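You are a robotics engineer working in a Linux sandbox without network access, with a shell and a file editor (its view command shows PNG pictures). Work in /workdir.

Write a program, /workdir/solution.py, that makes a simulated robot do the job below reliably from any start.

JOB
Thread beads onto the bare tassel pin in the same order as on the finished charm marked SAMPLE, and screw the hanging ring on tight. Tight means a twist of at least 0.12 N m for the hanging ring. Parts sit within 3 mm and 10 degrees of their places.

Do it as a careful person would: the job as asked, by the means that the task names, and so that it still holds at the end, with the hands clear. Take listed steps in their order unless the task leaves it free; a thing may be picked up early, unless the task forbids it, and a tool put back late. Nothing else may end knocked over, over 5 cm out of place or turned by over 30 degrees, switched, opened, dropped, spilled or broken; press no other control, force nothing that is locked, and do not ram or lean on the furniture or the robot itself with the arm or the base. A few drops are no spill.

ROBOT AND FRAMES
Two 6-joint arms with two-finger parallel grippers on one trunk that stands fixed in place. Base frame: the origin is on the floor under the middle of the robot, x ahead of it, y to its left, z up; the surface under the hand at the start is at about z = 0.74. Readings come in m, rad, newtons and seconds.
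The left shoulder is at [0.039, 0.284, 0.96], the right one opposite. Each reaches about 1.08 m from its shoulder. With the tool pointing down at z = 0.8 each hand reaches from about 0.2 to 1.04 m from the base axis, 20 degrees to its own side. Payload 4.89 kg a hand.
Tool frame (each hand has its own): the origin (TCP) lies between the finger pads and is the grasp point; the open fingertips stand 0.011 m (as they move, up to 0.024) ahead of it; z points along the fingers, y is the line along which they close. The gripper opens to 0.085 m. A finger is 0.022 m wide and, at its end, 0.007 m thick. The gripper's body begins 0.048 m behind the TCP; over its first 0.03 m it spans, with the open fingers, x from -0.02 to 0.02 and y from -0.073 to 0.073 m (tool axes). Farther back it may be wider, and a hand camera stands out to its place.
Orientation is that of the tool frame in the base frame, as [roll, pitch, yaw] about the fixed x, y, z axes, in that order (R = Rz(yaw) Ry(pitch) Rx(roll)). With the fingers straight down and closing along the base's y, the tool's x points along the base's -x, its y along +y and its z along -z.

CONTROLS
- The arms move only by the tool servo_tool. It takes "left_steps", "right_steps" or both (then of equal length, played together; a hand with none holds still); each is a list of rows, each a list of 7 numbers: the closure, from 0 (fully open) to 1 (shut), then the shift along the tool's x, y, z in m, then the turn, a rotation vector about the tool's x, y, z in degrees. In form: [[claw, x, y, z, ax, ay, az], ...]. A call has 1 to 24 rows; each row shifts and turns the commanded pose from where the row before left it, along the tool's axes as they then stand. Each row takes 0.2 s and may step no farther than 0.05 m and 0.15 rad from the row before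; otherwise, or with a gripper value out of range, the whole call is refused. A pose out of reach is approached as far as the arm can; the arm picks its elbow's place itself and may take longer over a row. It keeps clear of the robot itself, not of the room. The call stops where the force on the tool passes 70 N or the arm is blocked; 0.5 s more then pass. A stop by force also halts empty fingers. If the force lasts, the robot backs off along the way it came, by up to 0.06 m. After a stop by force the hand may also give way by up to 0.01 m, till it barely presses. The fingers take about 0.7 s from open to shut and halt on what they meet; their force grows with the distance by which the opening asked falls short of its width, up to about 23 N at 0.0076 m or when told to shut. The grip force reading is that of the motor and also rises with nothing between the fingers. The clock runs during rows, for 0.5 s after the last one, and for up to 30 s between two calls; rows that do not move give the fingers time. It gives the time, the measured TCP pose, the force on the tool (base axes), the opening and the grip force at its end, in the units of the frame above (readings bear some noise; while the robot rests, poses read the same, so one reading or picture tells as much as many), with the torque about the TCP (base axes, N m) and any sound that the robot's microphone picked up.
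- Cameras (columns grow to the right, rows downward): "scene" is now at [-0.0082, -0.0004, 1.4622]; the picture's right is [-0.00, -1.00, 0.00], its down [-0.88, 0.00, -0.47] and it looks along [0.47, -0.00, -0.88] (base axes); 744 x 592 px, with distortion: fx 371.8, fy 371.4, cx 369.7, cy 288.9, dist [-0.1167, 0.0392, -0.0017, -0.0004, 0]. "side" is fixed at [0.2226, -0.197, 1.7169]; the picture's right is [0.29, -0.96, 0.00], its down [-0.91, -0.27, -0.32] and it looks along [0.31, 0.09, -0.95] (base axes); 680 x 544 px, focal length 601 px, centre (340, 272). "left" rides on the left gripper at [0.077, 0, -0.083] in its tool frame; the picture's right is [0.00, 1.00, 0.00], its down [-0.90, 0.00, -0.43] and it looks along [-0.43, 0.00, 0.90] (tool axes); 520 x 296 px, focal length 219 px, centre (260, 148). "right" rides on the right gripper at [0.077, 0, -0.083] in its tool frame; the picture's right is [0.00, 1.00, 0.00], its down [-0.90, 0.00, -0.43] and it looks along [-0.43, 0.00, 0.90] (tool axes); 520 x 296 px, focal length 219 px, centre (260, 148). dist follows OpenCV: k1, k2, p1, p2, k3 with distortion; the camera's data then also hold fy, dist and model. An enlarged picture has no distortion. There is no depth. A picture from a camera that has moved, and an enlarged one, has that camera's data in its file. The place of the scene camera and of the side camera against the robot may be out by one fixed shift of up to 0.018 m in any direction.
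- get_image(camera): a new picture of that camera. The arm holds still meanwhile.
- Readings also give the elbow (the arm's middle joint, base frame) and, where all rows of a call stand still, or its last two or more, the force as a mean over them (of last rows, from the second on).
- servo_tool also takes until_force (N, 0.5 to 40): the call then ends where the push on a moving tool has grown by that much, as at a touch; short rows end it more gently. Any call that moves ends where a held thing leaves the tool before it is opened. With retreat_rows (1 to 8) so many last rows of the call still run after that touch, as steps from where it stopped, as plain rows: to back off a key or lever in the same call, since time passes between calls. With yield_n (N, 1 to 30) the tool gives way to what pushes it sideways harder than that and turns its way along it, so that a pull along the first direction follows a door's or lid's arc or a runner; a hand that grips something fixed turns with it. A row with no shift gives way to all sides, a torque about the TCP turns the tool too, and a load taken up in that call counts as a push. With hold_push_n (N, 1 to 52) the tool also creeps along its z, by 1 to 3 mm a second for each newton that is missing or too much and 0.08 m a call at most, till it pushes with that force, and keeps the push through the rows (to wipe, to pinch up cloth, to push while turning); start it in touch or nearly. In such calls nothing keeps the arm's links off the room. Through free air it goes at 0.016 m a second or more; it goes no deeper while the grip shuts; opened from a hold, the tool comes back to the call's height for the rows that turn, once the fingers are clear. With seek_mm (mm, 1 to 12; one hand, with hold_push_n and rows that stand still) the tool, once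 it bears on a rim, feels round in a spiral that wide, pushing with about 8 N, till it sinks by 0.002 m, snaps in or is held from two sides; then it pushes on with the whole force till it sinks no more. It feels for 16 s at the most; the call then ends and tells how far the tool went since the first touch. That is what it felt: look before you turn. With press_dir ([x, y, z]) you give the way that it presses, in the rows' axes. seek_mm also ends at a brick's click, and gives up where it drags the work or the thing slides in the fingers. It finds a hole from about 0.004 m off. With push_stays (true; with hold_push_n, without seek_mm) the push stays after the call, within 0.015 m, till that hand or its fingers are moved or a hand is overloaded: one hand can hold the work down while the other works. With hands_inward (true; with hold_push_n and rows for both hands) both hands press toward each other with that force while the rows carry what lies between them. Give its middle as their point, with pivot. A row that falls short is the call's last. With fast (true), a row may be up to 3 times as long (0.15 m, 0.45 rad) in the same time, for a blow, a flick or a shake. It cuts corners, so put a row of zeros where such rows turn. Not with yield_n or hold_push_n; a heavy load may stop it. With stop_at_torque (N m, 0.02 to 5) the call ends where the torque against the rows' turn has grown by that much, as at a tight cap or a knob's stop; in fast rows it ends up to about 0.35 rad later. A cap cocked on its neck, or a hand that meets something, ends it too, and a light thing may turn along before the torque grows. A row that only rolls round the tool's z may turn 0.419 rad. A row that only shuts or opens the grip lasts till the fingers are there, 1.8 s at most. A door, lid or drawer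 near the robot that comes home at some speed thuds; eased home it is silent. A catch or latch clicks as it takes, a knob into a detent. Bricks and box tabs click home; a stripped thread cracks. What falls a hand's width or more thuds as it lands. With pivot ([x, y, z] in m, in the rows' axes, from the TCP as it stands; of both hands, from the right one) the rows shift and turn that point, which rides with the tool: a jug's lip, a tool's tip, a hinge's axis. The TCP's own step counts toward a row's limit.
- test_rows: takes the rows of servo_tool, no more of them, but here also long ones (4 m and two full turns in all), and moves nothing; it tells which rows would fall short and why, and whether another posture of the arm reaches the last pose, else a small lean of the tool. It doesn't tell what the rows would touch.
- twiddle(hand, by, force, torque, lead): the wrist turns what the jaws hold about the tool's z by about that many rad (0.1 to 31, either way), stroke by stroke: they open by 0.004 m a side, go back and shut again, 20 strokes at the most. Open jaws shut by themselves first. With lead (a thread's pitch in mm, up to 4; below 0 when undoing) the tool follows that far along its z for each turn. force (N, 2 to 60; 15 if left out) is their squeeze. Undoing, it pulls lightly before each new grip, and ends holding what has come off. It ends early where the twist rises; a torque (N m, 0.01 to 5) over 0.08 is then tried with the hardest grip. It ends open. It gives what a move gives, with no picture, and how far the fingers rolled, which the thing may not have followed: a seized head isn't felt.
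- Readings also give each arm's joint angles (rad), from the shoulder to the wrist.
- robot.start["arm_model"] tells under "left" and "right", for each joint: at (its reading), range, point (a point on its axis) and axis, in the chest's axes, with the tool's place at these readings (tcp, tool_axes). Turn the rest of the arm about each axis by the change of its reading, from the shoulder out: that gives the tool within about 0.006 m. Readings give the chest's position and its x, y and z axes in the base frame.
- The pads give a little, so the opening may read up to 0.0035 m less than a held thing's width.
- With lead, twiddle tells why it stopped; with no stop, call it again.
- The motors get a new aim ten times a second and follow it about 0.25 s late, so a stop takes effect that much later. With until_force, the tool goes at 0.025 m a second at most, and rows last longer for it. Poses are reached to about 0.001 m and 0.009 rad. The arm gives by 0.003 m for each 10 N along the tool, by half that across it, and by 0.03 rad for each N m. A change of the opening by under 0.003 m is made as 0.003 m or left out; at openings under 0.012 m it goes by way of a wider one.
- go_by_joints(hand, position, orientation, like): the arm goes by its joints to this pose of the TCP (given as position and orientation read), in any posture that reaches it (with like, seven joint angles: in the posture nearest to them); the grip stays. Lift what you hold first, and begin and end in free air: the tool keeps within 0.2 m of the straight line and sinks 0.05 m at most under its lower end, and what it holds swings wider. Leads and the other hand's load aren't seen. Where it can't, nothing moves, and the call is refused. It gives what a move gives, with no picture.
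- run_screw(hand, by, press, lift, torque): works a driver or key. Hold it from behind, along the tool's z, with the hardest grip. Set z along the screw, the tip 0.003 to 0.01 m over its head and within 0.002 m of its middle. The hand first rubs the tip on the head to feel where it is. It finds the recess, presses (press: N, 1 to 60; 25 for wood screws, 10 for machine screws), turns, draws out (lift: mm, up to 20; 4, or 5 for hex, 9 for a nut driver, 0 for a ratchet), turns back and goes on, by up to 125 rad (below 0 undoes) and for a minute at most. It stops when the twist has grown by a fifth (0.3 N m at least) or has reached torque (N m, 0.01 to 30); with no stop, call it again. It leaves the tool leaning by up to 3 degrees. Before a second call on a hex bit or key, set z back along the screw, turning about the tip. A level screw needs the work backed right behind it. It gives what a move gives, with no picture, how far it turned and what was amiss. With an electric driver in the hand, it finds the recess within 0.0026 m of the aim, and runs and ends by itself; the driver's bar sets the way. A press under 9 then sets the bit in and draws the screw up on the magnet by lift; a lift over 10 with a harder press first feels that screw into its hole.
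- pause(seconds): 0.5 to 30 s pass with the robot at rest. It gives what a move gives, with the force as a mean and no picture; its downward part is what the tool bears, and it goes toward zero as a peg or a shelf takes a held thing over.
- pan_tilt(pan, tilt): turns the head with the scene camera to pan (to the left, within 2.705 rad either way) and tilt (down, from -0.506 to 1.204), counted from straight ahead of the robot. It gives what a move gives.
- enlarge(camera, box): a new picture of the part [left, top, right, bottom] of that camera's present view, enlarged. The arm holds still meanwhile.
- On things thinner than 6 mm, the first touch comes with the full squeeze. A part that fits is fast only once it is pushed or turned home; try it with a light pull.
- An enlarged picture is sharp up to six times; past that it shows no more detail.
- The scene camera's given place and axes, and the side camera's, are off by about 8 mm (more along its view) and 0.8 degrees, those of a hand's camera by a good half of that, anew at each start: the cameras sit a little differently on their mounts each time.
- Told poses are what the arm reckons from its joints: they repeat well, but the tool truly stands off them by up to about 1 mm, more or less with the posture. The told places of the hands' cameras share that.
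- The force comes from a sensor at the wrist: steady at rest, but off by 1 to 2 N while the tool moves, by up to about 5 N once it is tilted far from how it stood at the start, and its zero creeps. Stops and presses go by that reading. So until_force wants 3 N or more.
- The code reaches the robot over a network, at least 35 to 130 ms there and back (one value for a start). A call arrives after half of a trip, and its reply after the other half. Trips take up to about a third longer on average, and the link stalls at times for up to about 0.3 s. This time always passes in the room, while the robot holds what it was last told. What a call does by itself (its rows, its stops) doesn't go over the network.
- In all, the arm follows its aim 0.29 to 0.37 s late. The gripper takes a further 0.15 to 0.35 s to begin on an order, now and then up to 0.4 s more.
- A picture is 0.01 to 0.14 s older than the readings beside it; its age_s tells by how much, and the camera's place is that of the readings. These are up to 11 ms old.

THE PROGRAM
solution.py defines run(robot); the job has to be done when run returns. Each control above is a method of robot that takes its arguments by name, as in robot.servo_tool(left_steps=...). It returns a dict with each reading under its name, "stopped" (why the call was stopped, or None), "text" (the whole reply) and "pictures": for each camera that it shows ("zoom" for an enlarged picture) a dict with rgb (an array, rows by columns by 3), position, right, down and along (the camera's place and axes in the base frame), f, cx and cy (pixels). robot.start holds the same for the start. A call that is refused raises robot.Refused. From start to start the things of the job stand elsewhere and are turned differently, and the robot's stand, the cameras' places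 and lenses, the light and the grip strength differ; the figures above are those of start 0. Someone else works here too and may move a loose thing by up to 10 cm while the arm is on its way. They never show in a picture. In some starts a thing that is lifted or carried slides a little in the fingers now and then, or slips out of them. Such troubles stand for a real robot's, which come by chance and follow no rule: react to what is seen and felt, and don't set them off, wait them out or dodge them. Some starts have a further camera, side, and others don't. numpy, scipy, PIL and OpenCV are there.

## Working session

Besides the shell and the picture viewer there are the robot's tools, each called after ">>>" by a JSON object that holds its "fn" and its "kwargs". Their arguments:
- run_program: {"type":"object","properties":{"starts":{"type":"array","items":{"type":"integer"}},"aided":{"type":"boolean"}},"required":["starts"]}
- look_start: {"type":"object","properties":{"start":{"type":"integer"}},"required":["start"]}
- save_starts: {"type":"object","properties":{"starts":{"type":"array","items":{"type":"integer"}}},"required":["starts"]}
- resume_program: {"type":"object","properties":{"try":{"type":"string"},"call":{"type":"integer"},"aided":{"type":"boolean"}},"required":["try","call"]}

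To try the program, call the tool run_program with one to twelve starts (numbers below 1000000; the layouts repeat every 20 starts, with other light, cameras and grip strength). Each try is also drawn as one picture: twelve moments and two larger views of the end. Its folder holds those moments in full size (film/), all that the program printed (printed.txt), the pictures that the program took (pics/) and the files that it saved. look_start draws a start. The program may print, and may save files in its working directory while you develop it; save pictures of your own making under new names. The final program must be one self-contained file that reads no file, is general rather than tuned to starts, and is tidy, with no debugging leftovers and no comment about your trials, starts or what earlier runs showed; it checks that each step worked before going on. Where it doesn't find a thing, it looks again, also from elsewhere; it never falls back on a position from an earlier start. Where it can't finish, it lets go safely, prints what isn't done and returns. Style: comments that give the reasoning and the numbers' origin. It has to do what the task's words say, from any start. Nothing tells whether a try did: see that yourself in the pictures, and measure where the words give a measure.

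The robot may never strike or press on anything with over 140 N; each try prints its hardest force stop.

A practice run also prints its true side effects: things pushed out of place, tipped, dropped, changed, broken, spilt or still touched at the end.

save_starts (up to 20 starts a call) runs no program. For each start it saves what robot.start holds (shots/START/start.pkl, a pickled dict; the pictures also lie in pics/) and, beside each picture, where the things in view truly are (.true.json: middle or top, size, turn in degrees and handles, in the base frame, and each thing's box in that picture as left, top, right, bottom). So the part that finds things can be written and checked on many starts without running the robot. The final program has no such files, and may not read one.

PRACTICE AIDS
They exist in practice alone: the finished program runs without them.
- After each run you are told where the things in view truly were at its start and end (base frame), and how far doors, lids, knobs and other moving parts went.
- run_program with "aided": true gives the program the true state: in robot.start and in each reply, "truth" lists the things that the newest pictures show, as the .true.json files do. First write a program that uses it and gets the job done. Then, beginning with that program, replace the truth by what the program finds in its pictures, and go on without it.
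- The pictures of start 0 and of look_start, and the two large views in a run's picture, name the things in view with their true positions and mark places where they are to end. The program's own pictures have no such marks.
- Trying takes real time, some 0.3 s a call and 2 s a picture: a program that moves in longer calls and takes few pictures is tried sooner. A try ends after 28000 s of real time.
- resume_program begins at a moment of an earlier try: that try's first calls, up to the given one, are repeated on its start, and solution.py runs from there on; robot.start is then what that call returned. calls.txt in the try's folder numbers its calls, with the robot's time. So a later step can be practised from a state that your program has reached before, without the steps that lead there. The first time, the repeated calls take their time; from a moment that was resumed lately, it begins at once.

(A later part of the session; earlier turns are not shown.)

```bash
cd /workdir; cat dev/parts/45* dev/parts/50*
```

```text
# ---------------------------------------------------------------- finding things in pictures

# How far a fit may move what stands flat on the desk: shifts in m, turns in rad.
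LEVEL = (0.01, 0.01, 1e-5, 1e-5, 1e-5, 0.1)
# Log ratios red/green and blue/green, as measured in pictures.
TASSEL, GREY = (0.8, -0.15), (0.0, 0.0)


def hunt(views, probes, places, yaws, count):
    """The count most likely poses of a fixture, by colour alone. Each probe is a shade, a
    point of the fixture, and +1 if the shade belongs there or -1 if it doesn't."""
    turns = turn(yaws[:, None] * Z)
    score = np.zeros((len(yaws), len(places)))
    for view in views:
        colour = tint(cv2.blur(view.rgb, (3, 3)))[..., :2]
        likeness = {shade: cv2.blur(np.exp(-np.square(length(colour - np.float32(shade)) / 0.25)), (5, 5))
                    for shade, _, _ in probes}
        shown = view.inside(view.project(places), -40)
        for shade, point, sign in probes if shown.any() else ():
            uv = view.project(places[shown] + (turns @ point)[:, None])
            score[:, shown] += sign * pick(likeness[shade], uv) * view.inside(uv)
    poses = []
    for _ in range(count):
        yaw, place = np.unravel_index(score.argmax(), score.shape)
        poses.append((places[place], turns[yaw]))
        score[:, length(places - places[place]) < 0.03] = -np.inf
    return poses


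def settle(view, outline, t, R, within, yaw=9):
    """Fit what stands flat on the desk, from a guess so many m and degrees off."""
    shifts = lattice(2.5 * length(t - view.eye) / view.f, within * X, within * Y)
    turns = turn(np.outer(np.arange(-yaw, yaw + 1, 3) * DEG, Z)) @ R
    guesses = [(search([view], outline, t, S, shifts), S) for S in turns]
    t, R = max(guesses, key=lambda pose: match([view], outline, *pose))
    return fit([view], outline, t, R, LEVEL, (3, 2, 2, 1.5))


def pad_outline(_eye):
    """The open finger pads in the tool frame: the light strip along the side that faces the
    camera, and the rim of the gripping face. Sizes in mm, fitted to close pictures."""
    edges = [[(x, y, -7), (x, y, -36)] for x, y in ((11, 0.3), (11, 1.9), (11, 7), (-11, 0.3))]
    edges += [[(11, 2.7, z), (11, 6.2, z)] for z in (-2.6, -37)] * 4    # short, so they count more
    edges += [[(-6, 0.3, 0.7), (6, 0.3, 0.7)], [(-9, 0.3, -37), (9, 0.3, -37)]]
    edges = np.array(edges) * MM + (0, OPEN / 2, fingertip(OPEN))
    return segments(np.r_[edges, edges * (1, -1, 1)], 1 * MM)


def stand_outline(eye):
    """The edges of a stand and its two tabs that its own boxes don't hide."""
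    edges = [edge for low, high in STAND for edge in box_edges(low, high, eye)]
    (_, _, _), (x, y, z) = TABS
    for side in (-1, 1):
        corners = np.array([(x, STAND[0, 1, 1], z), (x, y, z), (-x, y, z), (-x, STAND[0, 1, 1], z)]) * (1, side, 1)
        edges += list(zip(corners, corners[1:]))
    points, tangents = segments(edges, 4 * MM)
    probes = points[:, None] + unit(eye - points)[:, None] * np.arange(0.003, 0.16, 0.006)[:, None]
    hidden = nearest([Block(np.zeros(3), np.eye(3), low, high) for low, high in STAND], probes).min(1) == 0
    return points[~hidden], tangents[~hidden]


def board_outline(_eye):
    corners = BOARD[1] * [(1, 1, 1), (1, -1, 1), (-1, -1, 1), (-1, 1, 1), (1, 1, 1)]
    return segments(list(zip(corners, corners[1:])), 8 * MM)


# A stand shows the red tassel along its middle, and no red round that.
STAND_PROBES = [(TASSEL, height * Z + shift, -0.25 if shift.any() else 1)
                for height in (0.03, 0.045, 0.06, 0.075, FOOT) for shift in 0.022 * np.array([0 * X, X, -X, Y, -Y])]
# The board is grey just inside each edge and not outside.
BOARD_PROBES = [(GREY, turn(side * DEG * Z) @ (BOARD[1, 0] - 0.008 * sign, along, 0), sign)
                for side in range(0, 360, 90) for along in (-0.07, 0.07) for sign in (-1, 1)]


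def spots(view):
    """Places on the desk where something bead-sized differs from its surroundings, the clearest
    first. Asking that it differ in ten of twelve directions rules out the wood's grain and the
    board's edges and corners. The faintest bead, the black disc in glare, differs by 0.09."""
    cell = 2 * MM
    x, y = np.meshgrid(np.arange(0.1, 1.25, cell), np.arange(-0.9, 0.9, cell))
    places = np.dstack([x, y, np.full_like(x, DESK + 0.01)])
    shown = view.inside(view.project(places), 0)
    left, top, wide, high = cv2.boundingRect(shown.astype(np.uint8))
    if min(wide, high) < 10:
        return []
    places, shown = (array[top:top + high, left:left + wide] for array in (places, shown))
    colour = cv2.medianBlur(pick(tint(cv2.blur(view.rgb, (2, 2))), view.project(places)), 5)
    cells = np.dstack(np.meshgrid(range(wide), range(high)))
    around = 0.023 / cell * heading(np.arange(12) * 30 * DEG)[:, :2]
    contrast = np.sort([length(colour - pick(colour, cells + step)) for step in around], 0)[2]
    contrast = cv2.GaussianBlur(cv2.erode(contrast * shown, np.ones((3, 3))), (0, 0), 2)
    peak = (contrast > 0.07) & (contrast == cv2.dilate(contrast, np.ones((13, 13))))
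    return places[peak][np.argsort(-contrast[peak])]


def ground_light(view):
    return np.median(tint(view.rgb[::4, ::4])[..., 2])


def thing_tint(view, thing):
    """The tint of a thing's darker parts, away from its hole, since glare can bleach a whole flat face."""
    rim = silhouette(thing.kind.cloud, (view.eye - thing.t) @ thing.R, 32)[0] @ thing.R.T
    points = thing.t + np.multiply.outer(np.arange(0.5, 0.97, 0.02), rim).reshape(-1, 3)
    pixels = tint(pick(view.rgb, view.project(points)))
    darker = pixels[np.argsort(pixels[:, 2])[len(pixels) // 20:len(pixels) * 6 // 20]]
    return np.median(darker, 0) - ground_light(view) * Z


def evidence(view, outline, t, R):
    """Clear edges count for a pose and missing ones against it. A mean would favour poses
    that show little but their silhouette."""
    return (view.agreement(*view.trace(outline, t, R)[1:]) - 0.3).sum()


def resting_turns(kind):
    """The orientations in which a thing may rest, in groups. A bead stands, lies, or leans on the
    board's edge. The ring stands, or lies on its cap's rim and its loop, rolled less or more."""
    def turned(tilt, rolls, step, end):
        yaw, roll = grid(np.arange(0, end, step) * DEG, np.multiply(rolls, DEG))
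        return turn(yaw[:, None] * Z) @ turn(tilt * DEG * Y) @ turn(roll[:, None] * Z)

    if kind is RING:
        return turned(0, [0], 15, 180), turned(104, (78, 102), 6, 360), turned(98, (60, 120), 6, 360)
    return turned(0, [0], 1, 1), turned(90, [0], 15, 180), turned(20, [0], 45, 360)


def faced(view, kind, t):
    """The orientation that lays a bead's face on the clearest edges. A round bead may rest any
    way up, and its silhouette tells little of that."""
    tilt, yaw = grid(np.arange(0, 70, 3) * DEG, np.arange(0, 360, 3) * DEG)
    R = swing(Z, unit(view.eye - t)) @ turn(tilt[:, None] * heading(yaw))
    points, tangents = (part @ R.swapaxes(1, 2) for part in kind.rims(1))
    return R[view.agreement(*view.draw(t + points, tangents)).sum(1).argmax()]


def locate(view, kind, place, floor):
    """The best pose for a thing of this kind that covers a place, and its match."""
    def worth(pose):
        return evidence(view, kind.outline, *pose[:2]) + 3 * (pose[1][2, 2] > 0.9999)   # most stand upright

    def resting(R, sight):
        """The place of a thing at rest that is seen in line with a point."""
        leaning = 0.9 < abs(R[2, 2]) < 0.99 and not kind.round
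        height = (DESK if leaning else floor) - (kind.cloud @ R.T)[:, 2].min()
        middle = Thing(kind, np.zeros(3), R).middle
        return view.at_height(view.project(sight), height + middle[2]) - middle

    def guess(R):
        along, step = heading(bearing(R[:, 2])), 3 * length(place - view.eye) / view.f
        far = kind.width / 2 + 4 * MM * (kind is RING)
        shifts = lattice(step, far * along, kind.width / 2 * np.cross(Z, along))
        return search([view], kind.outline, resting(R, place), R, shifts), R

    def refined(t, R):
        tilt = 1e-3 if R[2, 2] > 0.9999 else 0.1
        return fit([view], kind.outline, t, R, (0.003, 0.003, 0.0005, tilt, tilt, 0.2), (5, 3, 2, 1.5, 1.5))

    fits = [refined(*pose) for turns in resting_turns(kind) for pose in sorted(map(guess, turns), key=worth)[-2:]]
    if kind.round:
        t = max(fits, key=worth)[0]
        R = faced(view, kind, t)
        fits.append(refined(resting(R, t), R))
    t, R, score = max(fits, key=worth)
    return Thing(kind, t, R), score


def identify(view, place, floor, kinds=(*KINDS, RING)):
    """The thing near a place in a close picture, by shape and colour together, or None.
    A fit to the wood's grain finds edges along a third of its outline at most."""
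    patch = tint(pick(view.rgb, view.project(place + lattice(2 * MM, 0.01 * X, 0.01 * Y))))
    best, most = None, 0.38
    for kind in kinds:
        patch[:, 2] = kind.colour[2]
        if np.percentile(kind.unlike(patch), 10) < 1.5:     # enough of its hue to be worth a fit
            thing, score = locate(view, kind, place, floor)
            miss = kind.unlike(thing_tint(view, thing))
            if miss < 2.7 and score - 0.17 * miss > most:
                best, most = thing, score - 0.17 * miss
    return best


def find_held(view, held, gap, way):
    """Where a thing sits between the pads, and its match; all in the tool frame. The pads centre
    it, but it may have turned about the line of closing or its own axis, and slid along them. One
    picture tells too little of the distance, so it has to be told which way it can have slid."""
    def outline(eye):
        points, tangents = held.kind.outline(eye)
        keep = np.abs(points @ held.R[1]) < gap / 2 - 0.8 * MM     # the pads hide its sides
        return points[keep], tangents[keep]

    def worth(guess):
        """Most of the time nothing has moved."""
        return (evidence(view, outline, *guess[:2]) - 0.3 * length(guess[0] - t) / MM
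                - 0.1 * angle(R.T @ guess[1]) / DEG)

    way = unit(way * (1, 0, 1))
    frame = np.stack([np.cross(Y, way), Y, way], 1)
    view, t, R = view.within(np.zeros(3), frame), held.t * (1, 0, 1) @ frame, frame.T @ held.R
    shifts = lattice(0.4 * MM, 0.4 * MM * Y, 10 * MM * Z)
    pitch, roll = grid(range(-48, 49, 4), range(-90, 90, 15) if held.kind is RING else [0])
    guesses = [(search([view], outline, t, S, shifts), S)
               for S in turn(np.outer(pitch, DEG * Y)) @ R @ turn(np.outer(roll, DEG * Z))]
    fits = [fit([view], outline, *guess, (1e-5, 0.0005, 0.002, 0.05, 0.05, 0.05), (3, 2, 1.5, 1.5))
            for guess in sorted(guesses, key=worth)[-3:] + [(t, R)]]
    t, R, score = max(fits, key=worth)
    return Thing(held.kind, frame @ t, frame @ R), score


def rod_outline(low, high, eye):
    """Both sides of the 3 mm pin, between two heights counted from its tip."""
    side = 1.5 * MM * unit(np.cross(Z, eye))
    return segments([(sign * side + low * Z, sign * side + high * Z) for sign in (-1, 1)], 0.6 * MM)


def pin_outline(bare, eye):
    """The top of the pin: so much bare rod, which ends in a cone 3 mm long."""
    cone = np.vstack([circle(0.6 * MM, 0, 16)[0], circle(1.5 * MM, -3 * MM, 16)[0]])
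    points, tangents = silhouette(cone, eye, 24)
    keep = points[:, :2] @ unit(eye[:2]) < 0.3 * MM     # the near side lies against the rod
    return join((points[keep], tangents[keep]), rod_outline(-min(bare, 0.012), -3 * MM, eye))


def find_tip(view, guess, bare, within):
    """The pin's tip near a guess, and its match. Its height is known, its lean is not. Brass on
    wood makes a faint cone, so it also counts that the rod's sides go no farther."""
    outline, upright = partial(pin_outline, bare), np.eye(3)
    shifts = lattice(1.5 * length(guess - view.eye) / view.f, within * X, within * Y)
    beyond = matches([view], partial(rod_outline, 0, 0.007), guess, upright, shifts)
    worth = matches([view], outline, guess, upright, shifts) - 0.7 * np.maximum(beyond, 0)
    t = guess + shifts[np.argmax(worth - 0.25 * (length(shifts) / within) ** 2)]
    t, _, score = fit([view], outline, t, upright, (0.0005, 0.0005, 1e-5, 0.02, 0.02, 1e-5), (2, 1.5, 1.5))
    return t, score


def flank_outline(kind, eye):
    """The lower part of a bead's silhouette, which the bead above it leaves free."""
    points, tangents = silhouette(kind.cloud, eye, 64)
    keep = points[:, 2] < 0.3 * kind.height
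    return points[keep], tangents[keep]


def read_stack(view, foot):
    """The beads on a pin from the bottom up, in a picture from the side. Each is the kind whose
    flanks and colour fit best on top of those before it. The ring or the bare pin ends it."""
    stack, light = [], ground_light(view)
    facing = bearing(view.eye - foot)
    shifts = lattice(0.4 * MM, 2 * MM * heading(facing + np.pi / 2), 2 * MM * Z)
    front = heading(facing + np.arange(-50, 51, 10) * DEG)
    while foot[2] < DESK + TIP - 0.012:    # the last 8 mm are for the ring
        options = []
        for kind in KINDS:
            outline = partial(flank_outline, kind)
            t = search([view], outline, foot + kind.height / 2 * Z, np.eye(3), shifts)
            skin = t + 0.48 * kind.width * front + np.outer((-0.2, 0, 0.2), kind.height * Z)[:, None]
            colour = np.median(tint(pick(view.rgb, view.project(skin))), (0, 1)) - light * Z
            options.append((match([view], outline, t, np.eye(3)) - 0.2 * kind.unlike(colour), kind, t))
        worth, kind, t = max(options, key=lambda option: option[0])
        if worth < max(0.2, matches([view], partial(rod_outline, 0.002, 0.009), foot, np.eye(3), shifts).max()):
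            break
        stack.append(kind)
        # The height is reckoned from the beads' sizes, so that errors don't add up.
        foot = np.r_[t[:2], foot[2] + kind.height]
    return stack


# ---------------------------------------------------------------- looking round

class Scene:
    """What is known of the workplace, and the looks and free moves that find it out."""

    PARK = np.array([0, -0.45, 1.35, 0.2, 0, 0])    # a posture high up and drawn back, facing the desk

    def __init__(self, robot):
        self.arms = [Arm(robot, name) for name in ("left", "right")]
        self.ground = [DESK_TOP]    # what things lie on, which the fingertips may come close to
        self.walls = list(TRUNK)
        self.stands, self.tabs = [], []
        self.charms = []            # what stands on them: the sample, then the pin with its beads
        self.things = []            # loose beads and the ring
        self.lost = None            # where one of them last went missing; at first, the pin
        self.pin = self.sample = self.board = None      # poses
        self.cells = self.unseen = None                 # places on the free desk; which are to search

    @property
    def fixtures(self):
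        return self.walls + self.stands + self.charms

    def obstacles(self, but=None):
        """Everything that stands on the ground."""
        return self.fixtures + [block for thing in self.things if thing is not but for block in thing.blocks()]

    def floor(self, place):
        """The height of the ground at a place."""
        on_board = self.board and (np.abs((place - self.board[0]) @ self.board[1])[:2] < BOARD[1, :2]).all()
        return DESK + (BOARD[1, 2] if on_board else 0)

    def other(self, arm):
        return self.arms[arm is self.arms[0]]

    def move(self, arm, pose):
        """Take an arm to a pose through free air. Tells whether there was a way."""
        path = arm.route(self.ground + self.obstacles() + self.other(arm).blocks(), pose)
        if path is None or not arm.able(path):
            return False
        arm.follow(path)
        return True

    def parked(self, arm):
        return length(arm.p - arm.skeleton(self.PARK)[0]) < 0.01

    def park(self, arm, change=0):
        if np.any(change) or not self.parked(arm):
            if not self.move(arm, arm.skeleton(self.PARK + change)[:2]):
                raise Trouble(f"the {arm.name} arm has no clear way back")

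    def go(self, arm, pose):
        """The same as move, after the other arm has made room."""
        self.park(self.other(arm))
        return self.move(arm, pose)

    def look(self, target, distance, toward):
        """Bring a hand's camera to see a point, and give that arm; None if neither can."""
        blocks = self.ground + self.obstacles()
        options = [option for arm in self.arms
                   for option in arm.vantages(blocks + self.other(arm).blocks(self.PARK), target, distance, toward)]
        options.sort(key=lambda option: option[0] + 0.5 * self.parked(option[1]))
        clear = (option for option in options if in_sight(self.stands + self.charms, option[3], target))
        return next((arm for _, arm, pose, _ in islice(clear, 12) if self.go(arm, pose)), None)

    def explore(self):
        """Calibrate the cameras and find the stands from high up, where nothing is in the way.
        What fails is tried again with the arms swung and the hands tipped."""
        views, stands = [], []
        for swung, tipped in ((0, 0), (0, 0.4), (0.4, 0.3), (-0.4, 0.3), (0, -0.3)):
            for arm in self.arms:
                self.park(arm, np.array([swung, 0, 0, tipped, 0, 0]))
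            for arm in self.arms:
                if arm.mount is not CAMERA or arm.calibrate():
                    halves = CAMERA[0] + GAZE + np.outer((-0.58, 0.58), Y)
                    views += [arm.view(arm.p + arm.R @ half, 2) for half in halves]
            if len(stands) < 2:
                self.add_stands(views, stands)
            if len(stands) == 2 and all(arm.mount is not CAMERA for arm in self.arms):
                self.set_stands(*(pose for _, pose in sorted(stands, key=lambda stand: stand[0])))
                return views
        raise Trouble("the stands were not found, or a camera could not be calibrated")

    def add_stands(self, views, stands):
        """Follow up red tassels by close-ups, till there are two stands: (card's lightness, pose)."""
        x, y = grid(np.arange(0.25, 1.15, 0.004), np.arange(-0.8, 0.8, 0.004))
        for t, R in hunt(views, STAND_PROBES, np.c_[x, y, np.full_like(x, DESK)], np.zeros(1), 8):
            for arm in self.arms:
                if len(stands) == 2 or any(length(t - pose[0]) < 0.08 for _, pose in stands):
                    break
                view = arm.view(t + 0.06 * Z, 6)
                place, S, score = settle(view, stand_outline, t, R, 0.02, 90)
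                if score > 0.42:    # stands match 0.4 to 0.7, other things under 0.35
                    S = S if dot(S[:, 0], place) > 0 else S @ turn(np.pi * Z)
                    card = place + (LABEL.mean(0) * (1, 1, 0.7) + lattice(2 * MM, 0.008 * X, 0.035 * Y)) @ S.T
                    light = np.percentile(tint(pick(view.rgb, view.project(card)))[:, 2], 80)
                    stands.append((light - ground_light(view), (place, S)))

    def set_stands(self, pin, sample):
        """Note the stands, and with them the room. The sample's is the one with the white card."""
        self.pin, self.sample, self.lost = pin, sample, pin[0]
        self.walls = TRUNK + [Block(*pin, low, high, 5 * MM) for low, high in ROOM]
        self.stands = stand_blocks(*pin) + stand_blocks(*sample) + [Block(*sample, *LABEL)]
        self.charms = [Block.rod(sample[0] + FOOT * Z, sample[0] + 0.255 * Z, 0.014),
                       Block.rod(pin[0] + FOOT * Z, pin[0] + TIP * Z, 2 * MM)]
        self.tabs = [Block(*pose, *box, 1 * MM) for pose in (pin, sample) for box in (TABS, SCREWS)]
        # A bead may roll up to a wall, so the fingertips may come as close to its foot as to the desk.
        self.ground = [DESK_TOP] + self.tabs + [Block(*pin, low - Z, high) for low, high in ROOM[:2]]
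        x, y = grid(*(np.arange(low + 0.012, high - 0.012, 0.01) for low, high in FREE.T))
        cells = pin[0] + np.c_[x, y, np.full_like(x, 0.01)] @ pin[1].T
        self.cells = cells[self.open_ground(cells)]
        self.unseen = np.ones(len(self.cells), bool)

    def open_ground(self, places):
        """Whether a loose thing could lie at these places."""
        flat = ((places - self.pin[0]) @ self.pin[1])[..., :2]
        inside = ((flat > FREE[0] + 0.005) & (flat < FREE[1] - 0.005)).all(-1)
        return inside & (nearest(self.stands + self.tabs, places - 0.008 * Z) > 0.004)

    def fronts(self, stand):
        """Look at what is on a stand, from the front and then from either side: the arm each time."""
        for side in (0, -0.7, 0.7, -1.5, 1.5):
            arm = self.look(stand[0] + stand[1] @ (-0.03, 0, 0.18), 0.3, stand[1] @ (-1, side, 0.7))
            if arm:
                yield arm

    def refit(self, arm, stand):
        """A stand's pose as an arm sees it from close by, or None."""
        t, R, score = settle(arm.view(stand[0] + 0.06 * Z, 2.5), stand_outline, *stand, 0.01)
        return (t, R) if score > 0.35 else None

    def find_board(self, views):
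        """Find the bead board, since what lies on it stands higher and its edge is in the way."""
        while True:
            t, R = hunt(views, BOARD_PROBES, self.cells[::2] - 0.01 * Z, np.arange(0, 90, 6) * DEG, 1)[0]
            arm = self.look(t, 0.42, Z)
            if arm:
                t, R, score = settle(arm.view(t, 1.8), board_outline, t, R, 0.02)
                if score > 0.55:
                    self.board = t, R
                    self.ground.append(Block(t, R, *BOARD + [(-MM, -MM, 0), (MM, MM, 0)]))
                    self.forget(self.pin[0])
                    self.scan(arm, t, 1.8)
                    return
            if not self.unseen.any():
                return
            views = views + self.search(Z)

    def scan(self, arm, target, zoom):
        """Bring the list of loose things up to date from a picture, with a close-up of each change."""
        view = arm.view(target, zoom)

        def shows(places):
            """Seen from more than 45 degrees aside, a bead no longer makes a compact spot."""
            return (view.inside(view.project(places), 12) & (unit(view.eye - places)[..., 2] > 0.7)
                    & in_sight(self.fixtures, view.eye, places) & arm.sees((places - arm.p) @ arm.R))

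        def spot(thing):
            return view.at_height(view.project(thing.middle), DESK + 0.01)

        places = [place for place in spots(view) if self.open_ground(place) and shows(place)]
        for thing in list(self.things):
            if shows(thing.middle) and all(length(place - spot(thing)) > 0.012 for place in places):
                self.examine(arm, thing.middle)
        for place in places:
            if all(length(place - spot(thing)) > 0.016 for thing in self.things):
                self.examine(arm, place)
        self.unseen &= ~shows(self.cells)
        return view

    def examine(self, arm, place):
        """Note what a close-up shows at a place, and give it. A thing found well off that place
        is believed only if it is found again."""
        for _ in range(2):
            self.remove(place)
            view = arm.close_up(place)
            thing = identify(view, place, self.floor(place))
            if thing is None or length(view.project(thing.middle) - view.project(place)) < 30:  # 7 mm
                break
            place = thing.middle
        if thing:
            self.remove(thing.middle)
            self.things.append(thing)
        return thing

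    def remove(self, place):
        self.things = [thing for thing in self.things if length((thing.middle - place)[:2]) > 0.012]

    def doubt(self, place):
        """Something went missing near a place, so the search starts over from there."""
        self.lost, self.unseen[:] = place * (1, 1, 0) + DESK * Z, True

    def forget(self, place):
        """Look at everything afresh, starting near a place."""
        self.things = []
        self.doubt(place)

    def search(self, toward):
        """Scan the part of the desk with the most unseen ground, the more so near a loss."""
        cells = self.cells[self.unseen]
        some = cells[::1 + len(cells) // 300]
        gain = (length(some[:, None] - cells) < 0.14).sum(1) / (1 + (length(some - self.lost) / 0.15) ** 2)
        target = some[gain.argmax()]
        self.unseen &= length(self.cells - target) > 0.03
        arm = self.look(target, 0.42, toward)
        return [self.scan(arm, target, 2)] if arm else []

    def find(self, kind):
        """The things of a kind. If none is known, the desk is searched from above, and then
        all over again from other sides."""
        for x, y in ((0, 0), (-0.5, 0), (0, -0.5), (0, 0.5)):
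            while self.unseen.any() and not any(thing.kind is kind for thing in self.things):
                self.search(self.pin[1] @ (x, y, 1))
            found = [thing for thing in self.things if thing.kind is kind]
            if found:
                return found
            self.forget(self.lost)
        raise Hopeless(f"no {kind.name} was found on the desk")
```

```bash
cd /workdir; cat dev/parts/60*
```

```text
# ---------------------------------------------------------------- choosing a grip

APPROACH = 0.045    # the fingers stop this far before a thing for a last look
TOUCH = 4           # N that count as a touch; the moving sensor is off by up to 2 N


@dataclass(eq=False)
class Grip:
    """A way to take a thing."""
    thing: Thing
    arm: Arm
    p: np.ndarray
    R: np.ndarray
    way: np.ndarray     # the direction from which the hand comes
    widths: tuple       # the least and the most that the thing may measure between the pads
    opening: float      # of the fingers before that
    hold: float         # how far inside the pads' edges they meet it
    cost: float
    detour: bool = False    # it is no good for the pin, but will do to move the thing

    def before(self, distance=APPROACH):
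        return self.p + distance * self.way, self.R

    def like(self, other):
        return (self.arm is other.arm and length(self.before()[0] - other.before()[0]) < 0.018
                and angle(self.R.T @ other.R) < 22 * DEG)


def pinches(thing):
    """Where fingers that close level can take a thing: a point, the least and the most width there,
    the best yaw of the line of closing, and by how many degrees that may be off."""
    kind, (_, flat, axis) = thing.kind, thing.R.T
    upright, along, across = abs(axis[2]) > 0.99, bearing(axis), bearing(axis) + np.pi / 2
    width, height = kind.width, kind.height
    if kind is RING and upright:    # by the cap, with the loop's flat along the pads
        return [(thing.t, (width, width), bearing(flat), 15)]
    if kind is RING:                # by the cap's top; pads that meet the loop first mostly roll it aside
        return [(thing.t + 3 * MM * axis, (width, kind.SPAN), across, 5)]
    if abs(axis[2]) > 0.9:
        return [(thing.t, (width, width), across, 90 if upright else 15)]
    return [(thing.t, (width, width), across, 5),
            (thing.t, (height, width), along, 75) if kind.round else (thing.t, (height, height), along, 5)]


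def placings(point, width, opening, yaw, pitch, ground):
    """Tool poses for closing on a point, and how far that lies inside the pads' edges.

    The tool may lean about the line of closing. It goes as deep as the ground lets it, which
    for a leaning tool and a flat bead leaves just the pads' lower corner."""
    y = heading(yaw)
    z = turn(pitch[:, None] * y) @ -Z
    R = np.stack([np.cross(y, z), y, z], -1)
    aside, depth = grid(np.array([0, -3, 3, -6, 6, -8, 8]) * MM, np.array([8, 6, 4.9, 4.2, 3.4, 3, 2.5, 2]) * MM)
    p = point - np.c_[aside, 0 * aside, fingertip(width) - depth] @ R.swapaxes(1, 2)
    out = np.array([width, opening, opening + 15 * MM]) / 2
    tips = np.stack(grid(np.linspace(-0.011, 0.011, 9), np.r_[out, -out], [fingertip(width)]), -1) @ R.swapaxes(1, 2)
    clear = np.stack([nearest(ground, p[:, [i]] + tips).min(1) for i in range(len(depth))], 1) > 0.9 * MM
    hold = clear * (np.minimum(depth, 0.011 - np.abs(aside)) - 0.01 * np.abs(aside))
    best, some = hold.argmax(1), clear.any(1)
    return p[np.arange(len(p)), best][some], R[some], hold.max(1)[some]


def grips(scene, arm, thing, step, spread):
    """The grips that an arm can make on a thing, every step degrees, with the fingers opened by
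    spread more than its width. The hand comes along its fingers, or from straight above if that
    leaves more room.

    Each term of their cost is about 1 where it starts to matter: little room, a lean, a slight
    hold, a camera that would see the thing edge-on and so misjudge where it is over the pin,
    and a long way."""
    obstacles = scene.obstacles(but=thing)
    for point, (least, width), best, slack in pinches(thing):
        off, pitch = grid(np.arange(0, 360, step), np.arange(-60, 61, step * 2 / 3) * DEG)
        keep = np.abs((off + 90) % 180 - 90) <= slack
        p, R, hold = placings(point, width, width + spread, best + off[keep] * DEG, pitch[keep], scene.ground)
        along, above = (np.min([arm.room(obstacles, p + distance * way, R, width + spread)
                                for distance in np.linspace(0, APPROACH, 4)], 0) for way in (-R[..., 2], Z))
        upward = (along < 0.012) & (above > along)
        room, way = np.where(upward, above, along), np.where(upward[:, None], Z, -R[..., 2])
        able = (room > 2 * MM) & (arm.room(scene.ground, p, R, width) > 0.5 * MM)
        lean = np.arccos(np.clip(-R[:, 2, 2], -1, 1))
        sight = np.arccos(np.abs(unit(p + R @ CAMERA[0] - thing.t) @ thing.R[:, 2]))
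        cost = (np.maximum(0.012 - room, 0) / 0.004 + lean / (20 * DEG) + np.maximum(0.004 - hold, 0) / 0.002
                + np.maximum(sight - 55 * DEG, 0) / (10 * DEG) + 0.4 * arm.travel(p, R) + 0.4 * scene.parked(arm))
        for i in np.flatnonzero(able):
            yield Grip(thing, arm, p[i], R[i], way[i], (least, width), width + spread, hold[i], cost[i])


def pushes(scene, arm, thing):
    """The ways in which an arm's shut fingers can slide a thing by 5 cm over free ground, as
    (cost, arm, pose, shift). The room that the thing gains counts against their cost."""
    obstacles, floor, R = scene.obstacles(but=thing), scene.floor(thing.t), leanings()
    edges = [block for block in scene.ground if block.centre[2] > floor]
    points, radii = thing.balls()
    tips = np.stack(grid((-0.011, 0.011), (-0.0075, 0.0075), [fingertip(0)]), -1) @ R.swapaxes(1, 2)
    for way in heading(np.arange(0, 360, 15) * DEG):
        shift = 0.05 * way
        free = (nearest(obstacles + edges, points + np.linspace(0, shift, 6)[:, None]) - radii).min(1)
        if free.min() < min(free[0], 0) - 2 * MM or not scene.open_ground(thing.middle + shift):
            continue
        # The tips start 4 mm behind the thing; 7 mm up, they clear the board and meet the flattest bead.
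        behind = ((thing.middle - points) @ way + radii).max() + 4 * MM + ((tips - tips.mean(1)[:, None]) @ way).max(1)
        p = thing.middle - tips.mean(1) - behind[:, None] * way
        p[:, 2] = floor + 7 * MM - tips[..., 2].min(1)
        room = np.min([arm.room(obstacles, p + step, R, 0) for step in (APPROACH * Z, 0, shift / 2, shift)], 0)
        cost = np.maximum(0.012 - room, 0) / 0.004 + 4 * length(R[..., 2] + Z) - min(free[-1], 0.05) / 0.01
        for i in np.flatnonzero((room > 2 * MM) & (arm.room(scene.ground, p, R, 0) > 0.5 * MM)):
            yield cost[i], arm, (p[i], R[i]), shift


def in_hand(thing, p, R):
    """A thing in the frame of a tool pose. A bead may go on either way up, so the end that
    faces the camera is called its top."""
    t, S = (thing.t - p) @ R, R.T @ thing.R
    if thing.kind is not RING and dot(S[:, 2], CAMERA[0] - t) < 0:
        S = S @ turn(np.pi * X)
    return Thing(thing.kind, t, S)


def all_round(R):
    """An orientation turned about the vertical, clockwise in steps of 15 degrees."""
    return turn(np.outer(np.arange(0, 360, 15) * DEG, -Z)) @ R


def uprights(held):
    """The tool orientations that hold a thing upright."""
    return all_round(turn(np.pi * Y) @ swing(held.R[:, 2], -Z))
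```

```bash
cd /workdir; cat dev/parts/70*
```

```text
# ---------------------------------------------------------------- the job

HOVER = 0.028       # a bead this far over the tip doesn't hide it from the camera
SEAT = 3.4 * MM     # the ring comes to rest on the thread this far below the tip
PITCH = 1 * MM      # of the thread
TIGHT = 0.2         # N m aimed at: well over the 0.12 asked for, and the sensor's noise is 0.01


class Job:
    def __init__(self, robot):
        self.scene = Scene(robot)
        self.mishaps = Trouble, robot.Refused
        self.order = None       # the sample's beads from the bottom up
        self.count = 0          # how many of them are on the pin
        self.tip = None         # the pin's tip; the pin is loose in its socket, so it wanders
        self.loop = None        # the yaw of the ring's flat side, once the ring is on the pin
        self.sunk = 0           # how far it has been screwed down
        self.tight = False
        self.failed = []        # grips that did not work
        self.misses = 0         # how often in a row no grip was found or got

    # ------------------------------------------------------------ the whole

    def do(self):
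        """Look round, then take one step after another. After a mishap the hands are emptied
        and the job goes on from wherever it then stands."""
        views = self.scene.explore()
        self.study_pin()
        self.study_sample()
        self.scene.find_board(views)
        tries = Counter()
        while self.undone():
            tries[len(self.undone())] += 1
            if max(tries.values()) > 15:
                raise Hopeless("fifteen tries at one step have failed")
            try:
                self.let_go()
                if self.count < len(self.order):
                    self.thread_bead()
                elif self.loop is None:
                    self.seat_ring()
                else:
                    self.screw()
            except Hopeless:
                raise
            except self.mishaps as mishap:
                print(f"Trying again: {mishap}.")

    def undone(self):
        if self.order is None:
            return ["reading the sample", "threading the beads", "screwing on the ring"]
        return ([f"threading the {kind.name} bead" for kind in self.order[self.count:]]
                + ["putting the ring on"] * (self.loop is None) + ["screwing the ring tight"] * (not self.tight))

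    # ------------------------------------------------------------ the stands

    def study_pin(self):
        scene = self.scene
        for arm in scene.fronts(scene.pin):
            pose = scene.refit(arm, scene.pin)
            if pose:
                self.tip, score = find_tip(arm.close_up(pose[0] + TIP * Z), pose[0] + TIP * Z, TIP - FOOT, 0.006)
                if score > 0.5:
                    return scene.set_stands(pose, scene.sample)
        raise Trouble("the bare pin was not found on its stand")

    def readings(self, stand):
        """The beads on a stand, as read from one side after another, with its pose as seen."""
        for arm in self.scene.fronts(stand):
            pose = self.scene.refit(arm, stand)
            if pose:
                yield read_stack(arm.view(pose[0] + 0.18 * Z, 2.5), pose[0] + FOOT * Z), pose

    def study_sample(self):
        """Read the order. It is believed when two sides agree and the beads fill the pin."""
        earlier = []
        for stack, pose in self.readings(self.scene.sample):
            if stack in earlier and FOOT + sum(kind.height for kind in stack) > TIP - 0.012:
                self.order = stack
                print("The sample, from the bottom:", ", ".join(kind.name for kind in stack))
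                return self.scene.set_stands(self.scene.pin, pose)
            earlier.append(stack)
        raise Trouble("the sample could not be read")

    def recount(self):
        """Read the pin from the side. A reading that differs from the count needs a second one."""
        earlier = [self.order[:self.count]]
        for stack, _ in self.readings(self.scene.pin):
            if stack in earlier and stack == self.order[:len(stack)]:
                return self.set_count(len(stack))
            earlier.append(stack)
        raise Hopeless("the beads on the pin do not match the sample")

    @property
    def top(self):
        """The height on which the next bead comes to rest."""
        return DESK + FOOT + sum(kind.height for kind in self.order[:self.count])

    def set_count(self, count):
        """Note how many beads are on the pin, and shape that obstacle to suit."""
        self.count, foot = count, np.r_[self.tip[:2], DESK + FOOT]
        charm = [Block.rod(foot, self.tip, 2 * MM)]
        for kind in self.order[:count]:
            charm.append(Block(foot, np.eye(3), (-kind.width / 2, -kind.width / 2, 0),
                               (kind.width / 2, kind.width / 2, kind.height)))
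            foot = foot + kind.height * Z
        if self.loop is not None:
            charm += Thing(RING, self.tip + (RING.height / 2 - SEAT) * Z, np.eye(3)).blocks()
        self.scene.charms[1:] = charm

    # ------------------------------------------------------------ picking up

    def pin_turns(self, arm, held, opening):
        """The orientations in which an arm can put a held thing on the pin, the best first."""
        corners = np.array([(x, 0, fingertip(opening)) for x in (-0.011, 0.011)])
        below = ((held.t - corners) @ held.R[:, 2]).max() - held.kind.height / 2
        if abs(held.R[1, 2]) > 0.18 or self.tip[2] - SEAT - below < self.top:
            return []   # it sits askew between the pads, or they would meet the beads too soon
        R, scene = uprights(held), self.scene
        p = self.tip + held.kind.height / 2 * Z - R @ held.t
        blocks = scene.walls + scene.stands + scene.charms[:1]
        room = np.min([arm.room(blocks, p + rise * Z, R, opening) for rise in (-0.01, HOVER)], 0)
        cost = arm.travel(p, R) + np.maximum(0.04 - room, 0) / 0.01
        return [R[i] for i in np.argsort(cost) if room[i] > 0.01]

    def plans(self, things, arms, like=None):
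        """Grips on one of some things, the best first. Where room is short, a finer search with
        narrower fingers follows. Last come grips that don't lead to the pin; they serve to move
        the thing to a better place."""
        detours, counts = [], {}

        def ways_on(grip):
            held = in_hand(grip.thing, grip.p, grip.R)
            key = grip.arm, *held.t.round(3), *held.R[:, 2].round(2)    # many grips hold it alike
            if key not in counts:
                counts[key] = len(self.pin_turns(grip.arm, held, grip.opening))
            return counts[key]

        def cost(grip):
            """With few ways onto the pin, a slight slide in the fingers would leave none."""
            return grip.cost + 0.6 * max(8 - ways_on(grip), 0) + 2 * sum(map(grip.like, self.failed))

        for step, spread in ((15, 12 * MM), (5, 7 * MM)):
            options = sorted((grip for thing in things for arm in arms for grip in grips(self.scene, arm, thing, step, spread)
                              if like is None or grip.like(like)), key=cost)
            yield from filter(ways_on, options)
            detours += [replace(grip, detour=True) for grip in options if not ways_on(grip)]
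        yield from detours

    def reach_for(self, kind):
        """Bring an open hand just before a thing of a kind, and settle the grip by a close look.
        The thing may have been moved meanwhile, and so may its neighbours."""
        scene = self.scene
        if self.misses >= 2:
            self.misses = 0
            self.nudge(scene.find(kind)[0])
        things = scene.find(kind)
        for _ in range(3):
            for plan in islice(self.plans(things, scene.arms), 30):
                plan.arm.fingers(plan.opening)
                if scene.go(plan.arm, plan.before()):
                    break
            else:
                self.misses += 1
                scene.forget(things[0].t)
                raise Trouble(f"no grip reaches the {kind.name} where it lay")
            place = plan.thing.middle
            scene.scan(plan.arm, place, 1)
            seen = scene.examine(plan.arm, place)
            if not seen or seen.kind is not kind:
                self.failed.append(plan)    # so that the next look comes from another side
                scene.doubt(place)
                raise Trouble(f"the {kind.name} was not seen where it had been")
            things = [seen]
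            grip = next(self.plans(things, [plan.arm], plan), None)
            if grip and (plan.detour or not grip.detour):
                return grip
        raise Trouble(f"no steady grip was found for the {kind.name}")

    def nudge(self, thing):
        """Slide a thing that is hard to grip to a freer place, with the shut fingers."""
        options = [push for arm in self.scene.arms for push in pushes(self.scene, arm, thing)]
        for _, arm, (p, R), shift in sorted(options, key=lambda push: push[0])[:150:5]:
            arm.fingers(0)
            if self.scene.go(arm, (p + APPROACH * Z, R)):
                if not arm.straight(p, step=0.003, until_force=TOUCH):
                    arm.straight(p + shift, step=0.002, until_force=TOUCH)
                arm.straight(arm.p + APPROACH * Z, step=0.01)
                return self.scene.forget(thing.t + shift)

    def pick_up(self, kind):
        """Lift a thing of a kind, and give the arm that holds it."""
        grip = self.reach_for(kind)
        arm = grip.arm
        arm.fingers(grip.opening)
        arm.straight(*grip.before())
        if not arm.straight(*grip.before(0.008), step=0.005, until_force=TOUCH):
            arm.straight(*grip.before(0), step=0.002, until_force=TOUCH)
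        there = length(arm.p - grip.p) < 0.0025
        if there:
            if grip.hold < 0.0035:      # every millimetre counts, so the tips go right down to the ground
                arm.straight(arm.p - 0.002 * Z, step=0.001, until_force=TOUCH)
            arm.fingers(0)
            arm.held, arm.grip = in_hand(grip.thing, *arm.pose), grip
        # The pads give, so the gap reads up to 3.5 mm less than the width.
        held = there and grip.widths[0] - 4 * MM < arm.gap < grip.widths[1] + 2 * MM
        if not (held and self.inspect(arm, np.cross(arm.R[:, 1], Z))):
            self.failed.append(grip)
            self.misses += 1
            arm.held = None
            arm.fingers(grip.opening)
            arm.straight(*grip.before(), step=0.01)
            raise Trouble(f"the fingers {'got no proper hold of' if there else 'touched something before'} the {kind.name}")
        self.misses = 0
        self.scene.things.remove(grip.thing)
        arm.straight(*grip.before(), step=0.008)
        return arm

    @staticmethod
    def inspect(arm, way):
        """See where the held thing sits in the fingers, given the way in which it may have slid.
        Tells whether it was made out; true fits match 0.5 or better."""
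        view = arm.view(arm.p + arm.R @ arm.held.middle, 2 if arm.held.kind is RING else 3)
        held, score = find_held(view.within(*arm.pose), arm.held, arm.gap, way @ arm.R)
        if score > 0.4:
            arm.held = held
        return score > 0.4

    # ------------------------------------------------------------ putting down

    def let_go(self):
        """Empty the hands after a mishap. What slipped out over the pin may have fallen onto it."""
        for arm in self.scene.arms:
            if not arm.held:
                continue
            held, at_pin = arm.held, length((arm.p + arm.R @ arm.held.t - self.tip)[:2]) < 0.012
            arm.fingers(0)
            if arm.gap < (6 if at_pin else 2) * MM:     # they have shut on the pin or on nothing
                arm.held = None
                arm.fingers(arm.grip.opening)
                self.scene.doubt(arm.p)
            if at_pin:
                arm.straight(arm.p + max(HOVER + self.entered(arm, held), 0) * Z, step=0.01)
            if arm.held:
                self.failed.append(arm.grip)
                self.set_down(arm)
            elif at_pin and held.kind is RING:
                self.loop = bearing(arm.R @ held.R[:, 1])    # the fingers will feel whether it is there
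                self.set_count(self.count)
            elif at_pin:
                self.recount()

    def set_down(self, arm):
        """Put the held thing on free desk before the pin: upright, or else as it was found, but with
        its top to the front, from where a leaning hand can take it."""
        scene, held, opening = self.scene, arm.held, arm.grip.opening
        free = nearest(scene.obstacles() + scene.ground[1:], scene.cells)
        cost = length(scene.cells - scene.pin[0] + 0.12 * scene.pin[1][:, 0]) + 10 * np.maximum(0.05 - free, 0)
        for R in (uprights(held), all_round(arm.grip.R)):
            height = 2 * MM - (held.kind.cloud @ (R[0] @ held.R)[2]).min()
            for place in scene.cells[np.argsort(cost + 0.1 * scene.unseen)[:300:8]]:
                p = np.r_[place[:2], DESK + height] - R @ held.t
                able = (arm.room(scene.obstacles(), p, R, opening, held) > 0.015) & (arm.room(scene.ground, p, R) > 0)
                best = np.argmin(np.where(able, arm.travel(p, R) + 3 * R @ held.R[:, 2] @ scene.pin[1][:, 0], np.inf))
                if not able[best] or not scene.go(arm, (p[best] + 0.07 * Z, R[best])):
                    continue
                scene.scan(arm, place, 1)
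                if arm.room(scene.obstacles(), p, R, opening, held)[best] > 0.015:
                    arm.straight(p[best] - 0.006 * Z, step=0.002, until_force=TOUCH)
                    scene.things.append(Thing(held.kind, arm.p + arm.R @ held.t, arm.R @ held.R))
                    arm.held = None
                    arm.fingers(opening)
                    return arm.straight(arm.p + APPROACH * Z, step=0.01)
        raise Hopeless(f"there is no place to put down the {held.kind.name}")

    # ------------------------------------------------------------ threading

    def sight_pin(self, arm, attempt):
        """Carry the held thing over the pin, or as far beside it as it takes to see the tip at a
        slant. The same camera then measures both, so that its own errors cancel. Each attempt
        comes from another side. Tells whether the tip was seen."""
        shifts = lattice(0.01, 0.08 * X, 0.08 * Y)
        shifts = shifts[np.argsort(length(shifts))]
        turns = self.pin_turns(arm, arm.held, arm.grip.opening)[::3]
        for R in turns[attempt:] + turns[:attempt]:
            p = self.tip + (HOVER + arm.held.kind.height / 2) * Z + shifts - R @ arm.held.t
            good = arm.sees((self.tip - p) @ R) & (unit(p + R @ CAMERA[0] - self.tip)[:, 2] < np.cos(20 * DEG))
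            if good.any() and self.scene.go(arm, (p[good.argmax()], R)):
                tip, score = find_tip(arm.view(self.tip, 5), self.tip, self.tip[2] - self.top, 0.006)
                if score > 0.4:
                    self.tip = tip
                    self.set_count(self.count)
                    return True
        return False

    def over_tip(self, arm, height):
        """The pose that holds the thing upright with its underside at a height over the tip."""
        R = swing(arm.R @ arm.held.R[:, 2], Z) @ arm.R
        return self.tip + (height + arm.held.kind.height / 2) * Z - R @ arm.held.t, R

    def line_up(self, arm):
        """Hold the thing over the tip. It may slide in the fingers at any time, so the last word
        goes to a picture taken there. Tells whether that agreed with what was thought."""
        for _ in range(4):
            before = arm.held
            if not self.scene.move(arm, self.over_tip(arm, 0.014)) or not self.inspect(arm, Z):
                return False
            if length(arm.held.t - before.t) < 1 * MM and arm.held.R[:, 2] @ before.R[:, 2] > np.cos(4 * DEG):
                return True
        return False

    def entered(self, arm, held):
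        """How far a held thing's underside is below the tip."""
        return self.tip[2] - (arm.p + arm.R @ held.t)[2] + held.kind.height / 2

    def put_on(self, arm, enough):
        """Lower the held thing by 8 mm over the tip, or till it meets something. If that comes
        before it has gone on far enough, lift it and measure afresh."""
        for attempt in range(4):
            if not (self.sight_pin(arm, attempt) and self.line_up(arm)):
                continue
            arm.straight(*self.over_tip(arm, -0.008), step=0.0015, until_force=TOUCH)
            entered = self.entered(arm, arm.held)
            if entered > enough:
                return
            # The picture told the ray on which the thing lies; the touch tells where on that ray.
            ray = arm.held.t - arm.mount[0]
            if (arm.R @ unit(ray))[2] < -0.5:
                arm.held.t = arm.held.t + ray / (arm.R @ ray)[2] * np.clip(entered, -0.006, 0.006)
            arm.straight(arm.p + HOVER * Z, step=0.01)
        raise Trouble(f"the {arm.held.kind.name} could not be put over the tip as it was held")

    def release(self, arm):
        """Leave the held thing on the pin, and rise clear of it."""
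        above = arm.p + (0.035 + self.entered(arm, arm.held)) * Z
        arm.held = None
        arm.fingers(arm.grip.opening)
        arm.straight(above, step=0.015)

    def thread_bead(self):
        """Put on the next bead, and lead it down as far as the hand can go before letting it slide."""
        scene, kind, before = self.scene, self.order[self.count], self.count
        arm = self.pick_up(kind)
        self.put_on(arm, 0.005)
        down = arm.p - np.outer(np.arange(0, self.tip[2] - self.top - self.entered(arm, arm.held) - MM, MM), Z)
        turns = np.broadcast_to(arm.R, (len(down), 3, 3))
        room = np.min([arm.room(scene.obstacles(), down, turns, gap) for gap in (arm.gap, arm.grip.opening)], 0)
        clear = np.r_[room[1:] > 1.5 * MM, False].argmin()
        if clear:
            arm.straight(down[clear], step=0.005, until_force=TOUCH)
        self.release(arm)

        place = np.r_[self.tip[:2], self.top + kind.height / 2]
        seen = identify(arm.close_up(place), place, self.top, [kind])
        self.set_count(before + 1)
        if not seen or length(seen.t - place) > 0.004:
            self.recount()
        if self.count <= before:
            scene.doubt(self.tip)
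            raise Trouble(f"the {kind.name} did not stay on the pin")

    # ------------------------------------------------------------ the ring

    def seat_ring(self):
        """Check the beads once more, and set the ring on the tip, where it stays by itself."""
        self.recount()
        if self.count == len(self.order):
            arm = self.pick_up(RING)
            self.put_on(arm, SEAT / 2)
            self.loop = bearing(arm.R @ arm.held.R[:, 1])
            self.release(arm)
            self.set_count(self.count)

    def screw(self):
        """Turn the ring home by half turns. It is held by the flat of its loop, as its cap would
        slip at 0.12 N m; the fingertips reach 7 mm below the loop's middle."""
        opening, thread = RING.SPAN + 12 * MM, self.tip[2] - SEAT - self.top
        hub = self.tip + (RING.height / 2 - SEAT + RING.RISE - 7 * MM + fingertip(2 * RING.WIRE)) * Z
        arm, start = self.screw_start(hub, opening)

        def roll():
            """The hand's clockwise turn from the start, from -45 to 315 degrees."""
            return (bearing(start[:, 1]) - bearing(arm.R[:, 1]) + np.pi / 4) % (2 * np.pi) - np.pi / 4

        def spin(goal, place, **options):
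            """Turn the hand about the vertical to a roll, on its way to a place."""
            share = np.linspace(0, 1, 60)[:, None]
            path = arm.p + share * (place - arm.p), turn(share * (roll() - goal) * Z) @ arm.R
            return arm.follow(path, spin=0.135, **options)

        def twist(goal, **options):
            """Turn the ring and follow its thread. The hand's place is not corrected while it
            holds what is fixed, as that would build up a push."""
            before = roll()
            stopped = spin(goal, arm.p - (goal - before) / (2 * np.pi) * PITCH * Z, **options)
            self.loop = bearing(arm.R[:, 1])
            self.sunk += (roll() - before) / (2 * np.pi) * PITCH
            return stopped

        spin((bearing(start[:, 1]) - self.loop) % np.pi, arm.p)
        try:
            if arm.straight(hub - min(self.sunk, thread) * Z, step=0.004, until_force=TOUCH):
                raise Trouble("the fingers touched something before the ring's loop")
            while True:
                zero = arm.torque[2]
                arm.fingers(0)
                if arm.gap < RING.WIRE:
                    self.loop, self.sunk = None, 0
                    self.scene.doubt(self.tip)
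                    raise Trouble("the ring is not on the pin")
                # The stop comes late, so it is set low and the rest is done by small steps.
                if twist(max(np.pi, roll() + 5 * DEG), stop_at_torque=0.06):
                    while roll() < 215 * DEG and arm.torque[2] - zero < TIGHT:
                        twist(roll() + 3 * DEG)
                if arm.torque[2] - zero >= TIGHT or self.sunk > 2 * thread:
                    break
                arm.fingers(opening)
                spin(roll() - np.pi, hub - min(self.sunk, thread) * Z)
            print(f"The ring took {self.sunk / PITCH:.1f} turns, and a twist of {arm.torque[2] - zero:.2f} N m.")
            if not 0.6 * thread < self.sunk < 2 * thread:
                raise Hopeless("the ring has not come down tight on the beads")
            self.tight = True
        finally:
            arm.fingers(opening)
            arm.straight(arm.p + APPROACH * Z, step=0.01)

    def screw_start(self, hub, opening):
        """Bring a hand over the ring, pointing down and free to turn on by 225 degrees. Gives the
        arm and its orientation."""
        scene, R = self.scene, all_round(turn(np.pi * Y))
        for arm in sorted(scene.arms, key=scene.parked):
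            blocks = scene.walls + scene.stands + scene.charms[:1]
            room = np.min([arm.room(blocks, np.tile(hub + rise * Z, (len(R), 1)), R, opening) for rise in (0, APPROACH)], 0)
            room = np.min([np.roll(room, -steps) for steps in range(16)], 0)
            for best in np.argsort(arm.travel(hub, R) - 100 * np.minimum(room, 0.03)):
                if room[best] > 0.005:
                    arm.fingers(opening)
                    if scene.go(arm, (hub + APPROACH * Z, R[best])):
                        return arm, R[best]
        raise Trouble("neither hand can turn the ring")


def run(robot):
    job = Job(robot)
    for step in (job.do, job.let_go, *(partial(job.scene.park, arm) for arm in job.scene.arms)):
        try:
            step()
        except job.mishaps as mishap:
            print(f"Stopped: {mishap}.")
    print("Not done: " + "; ".join(job.undone()) + "." if job.undone() else "Done.")
```

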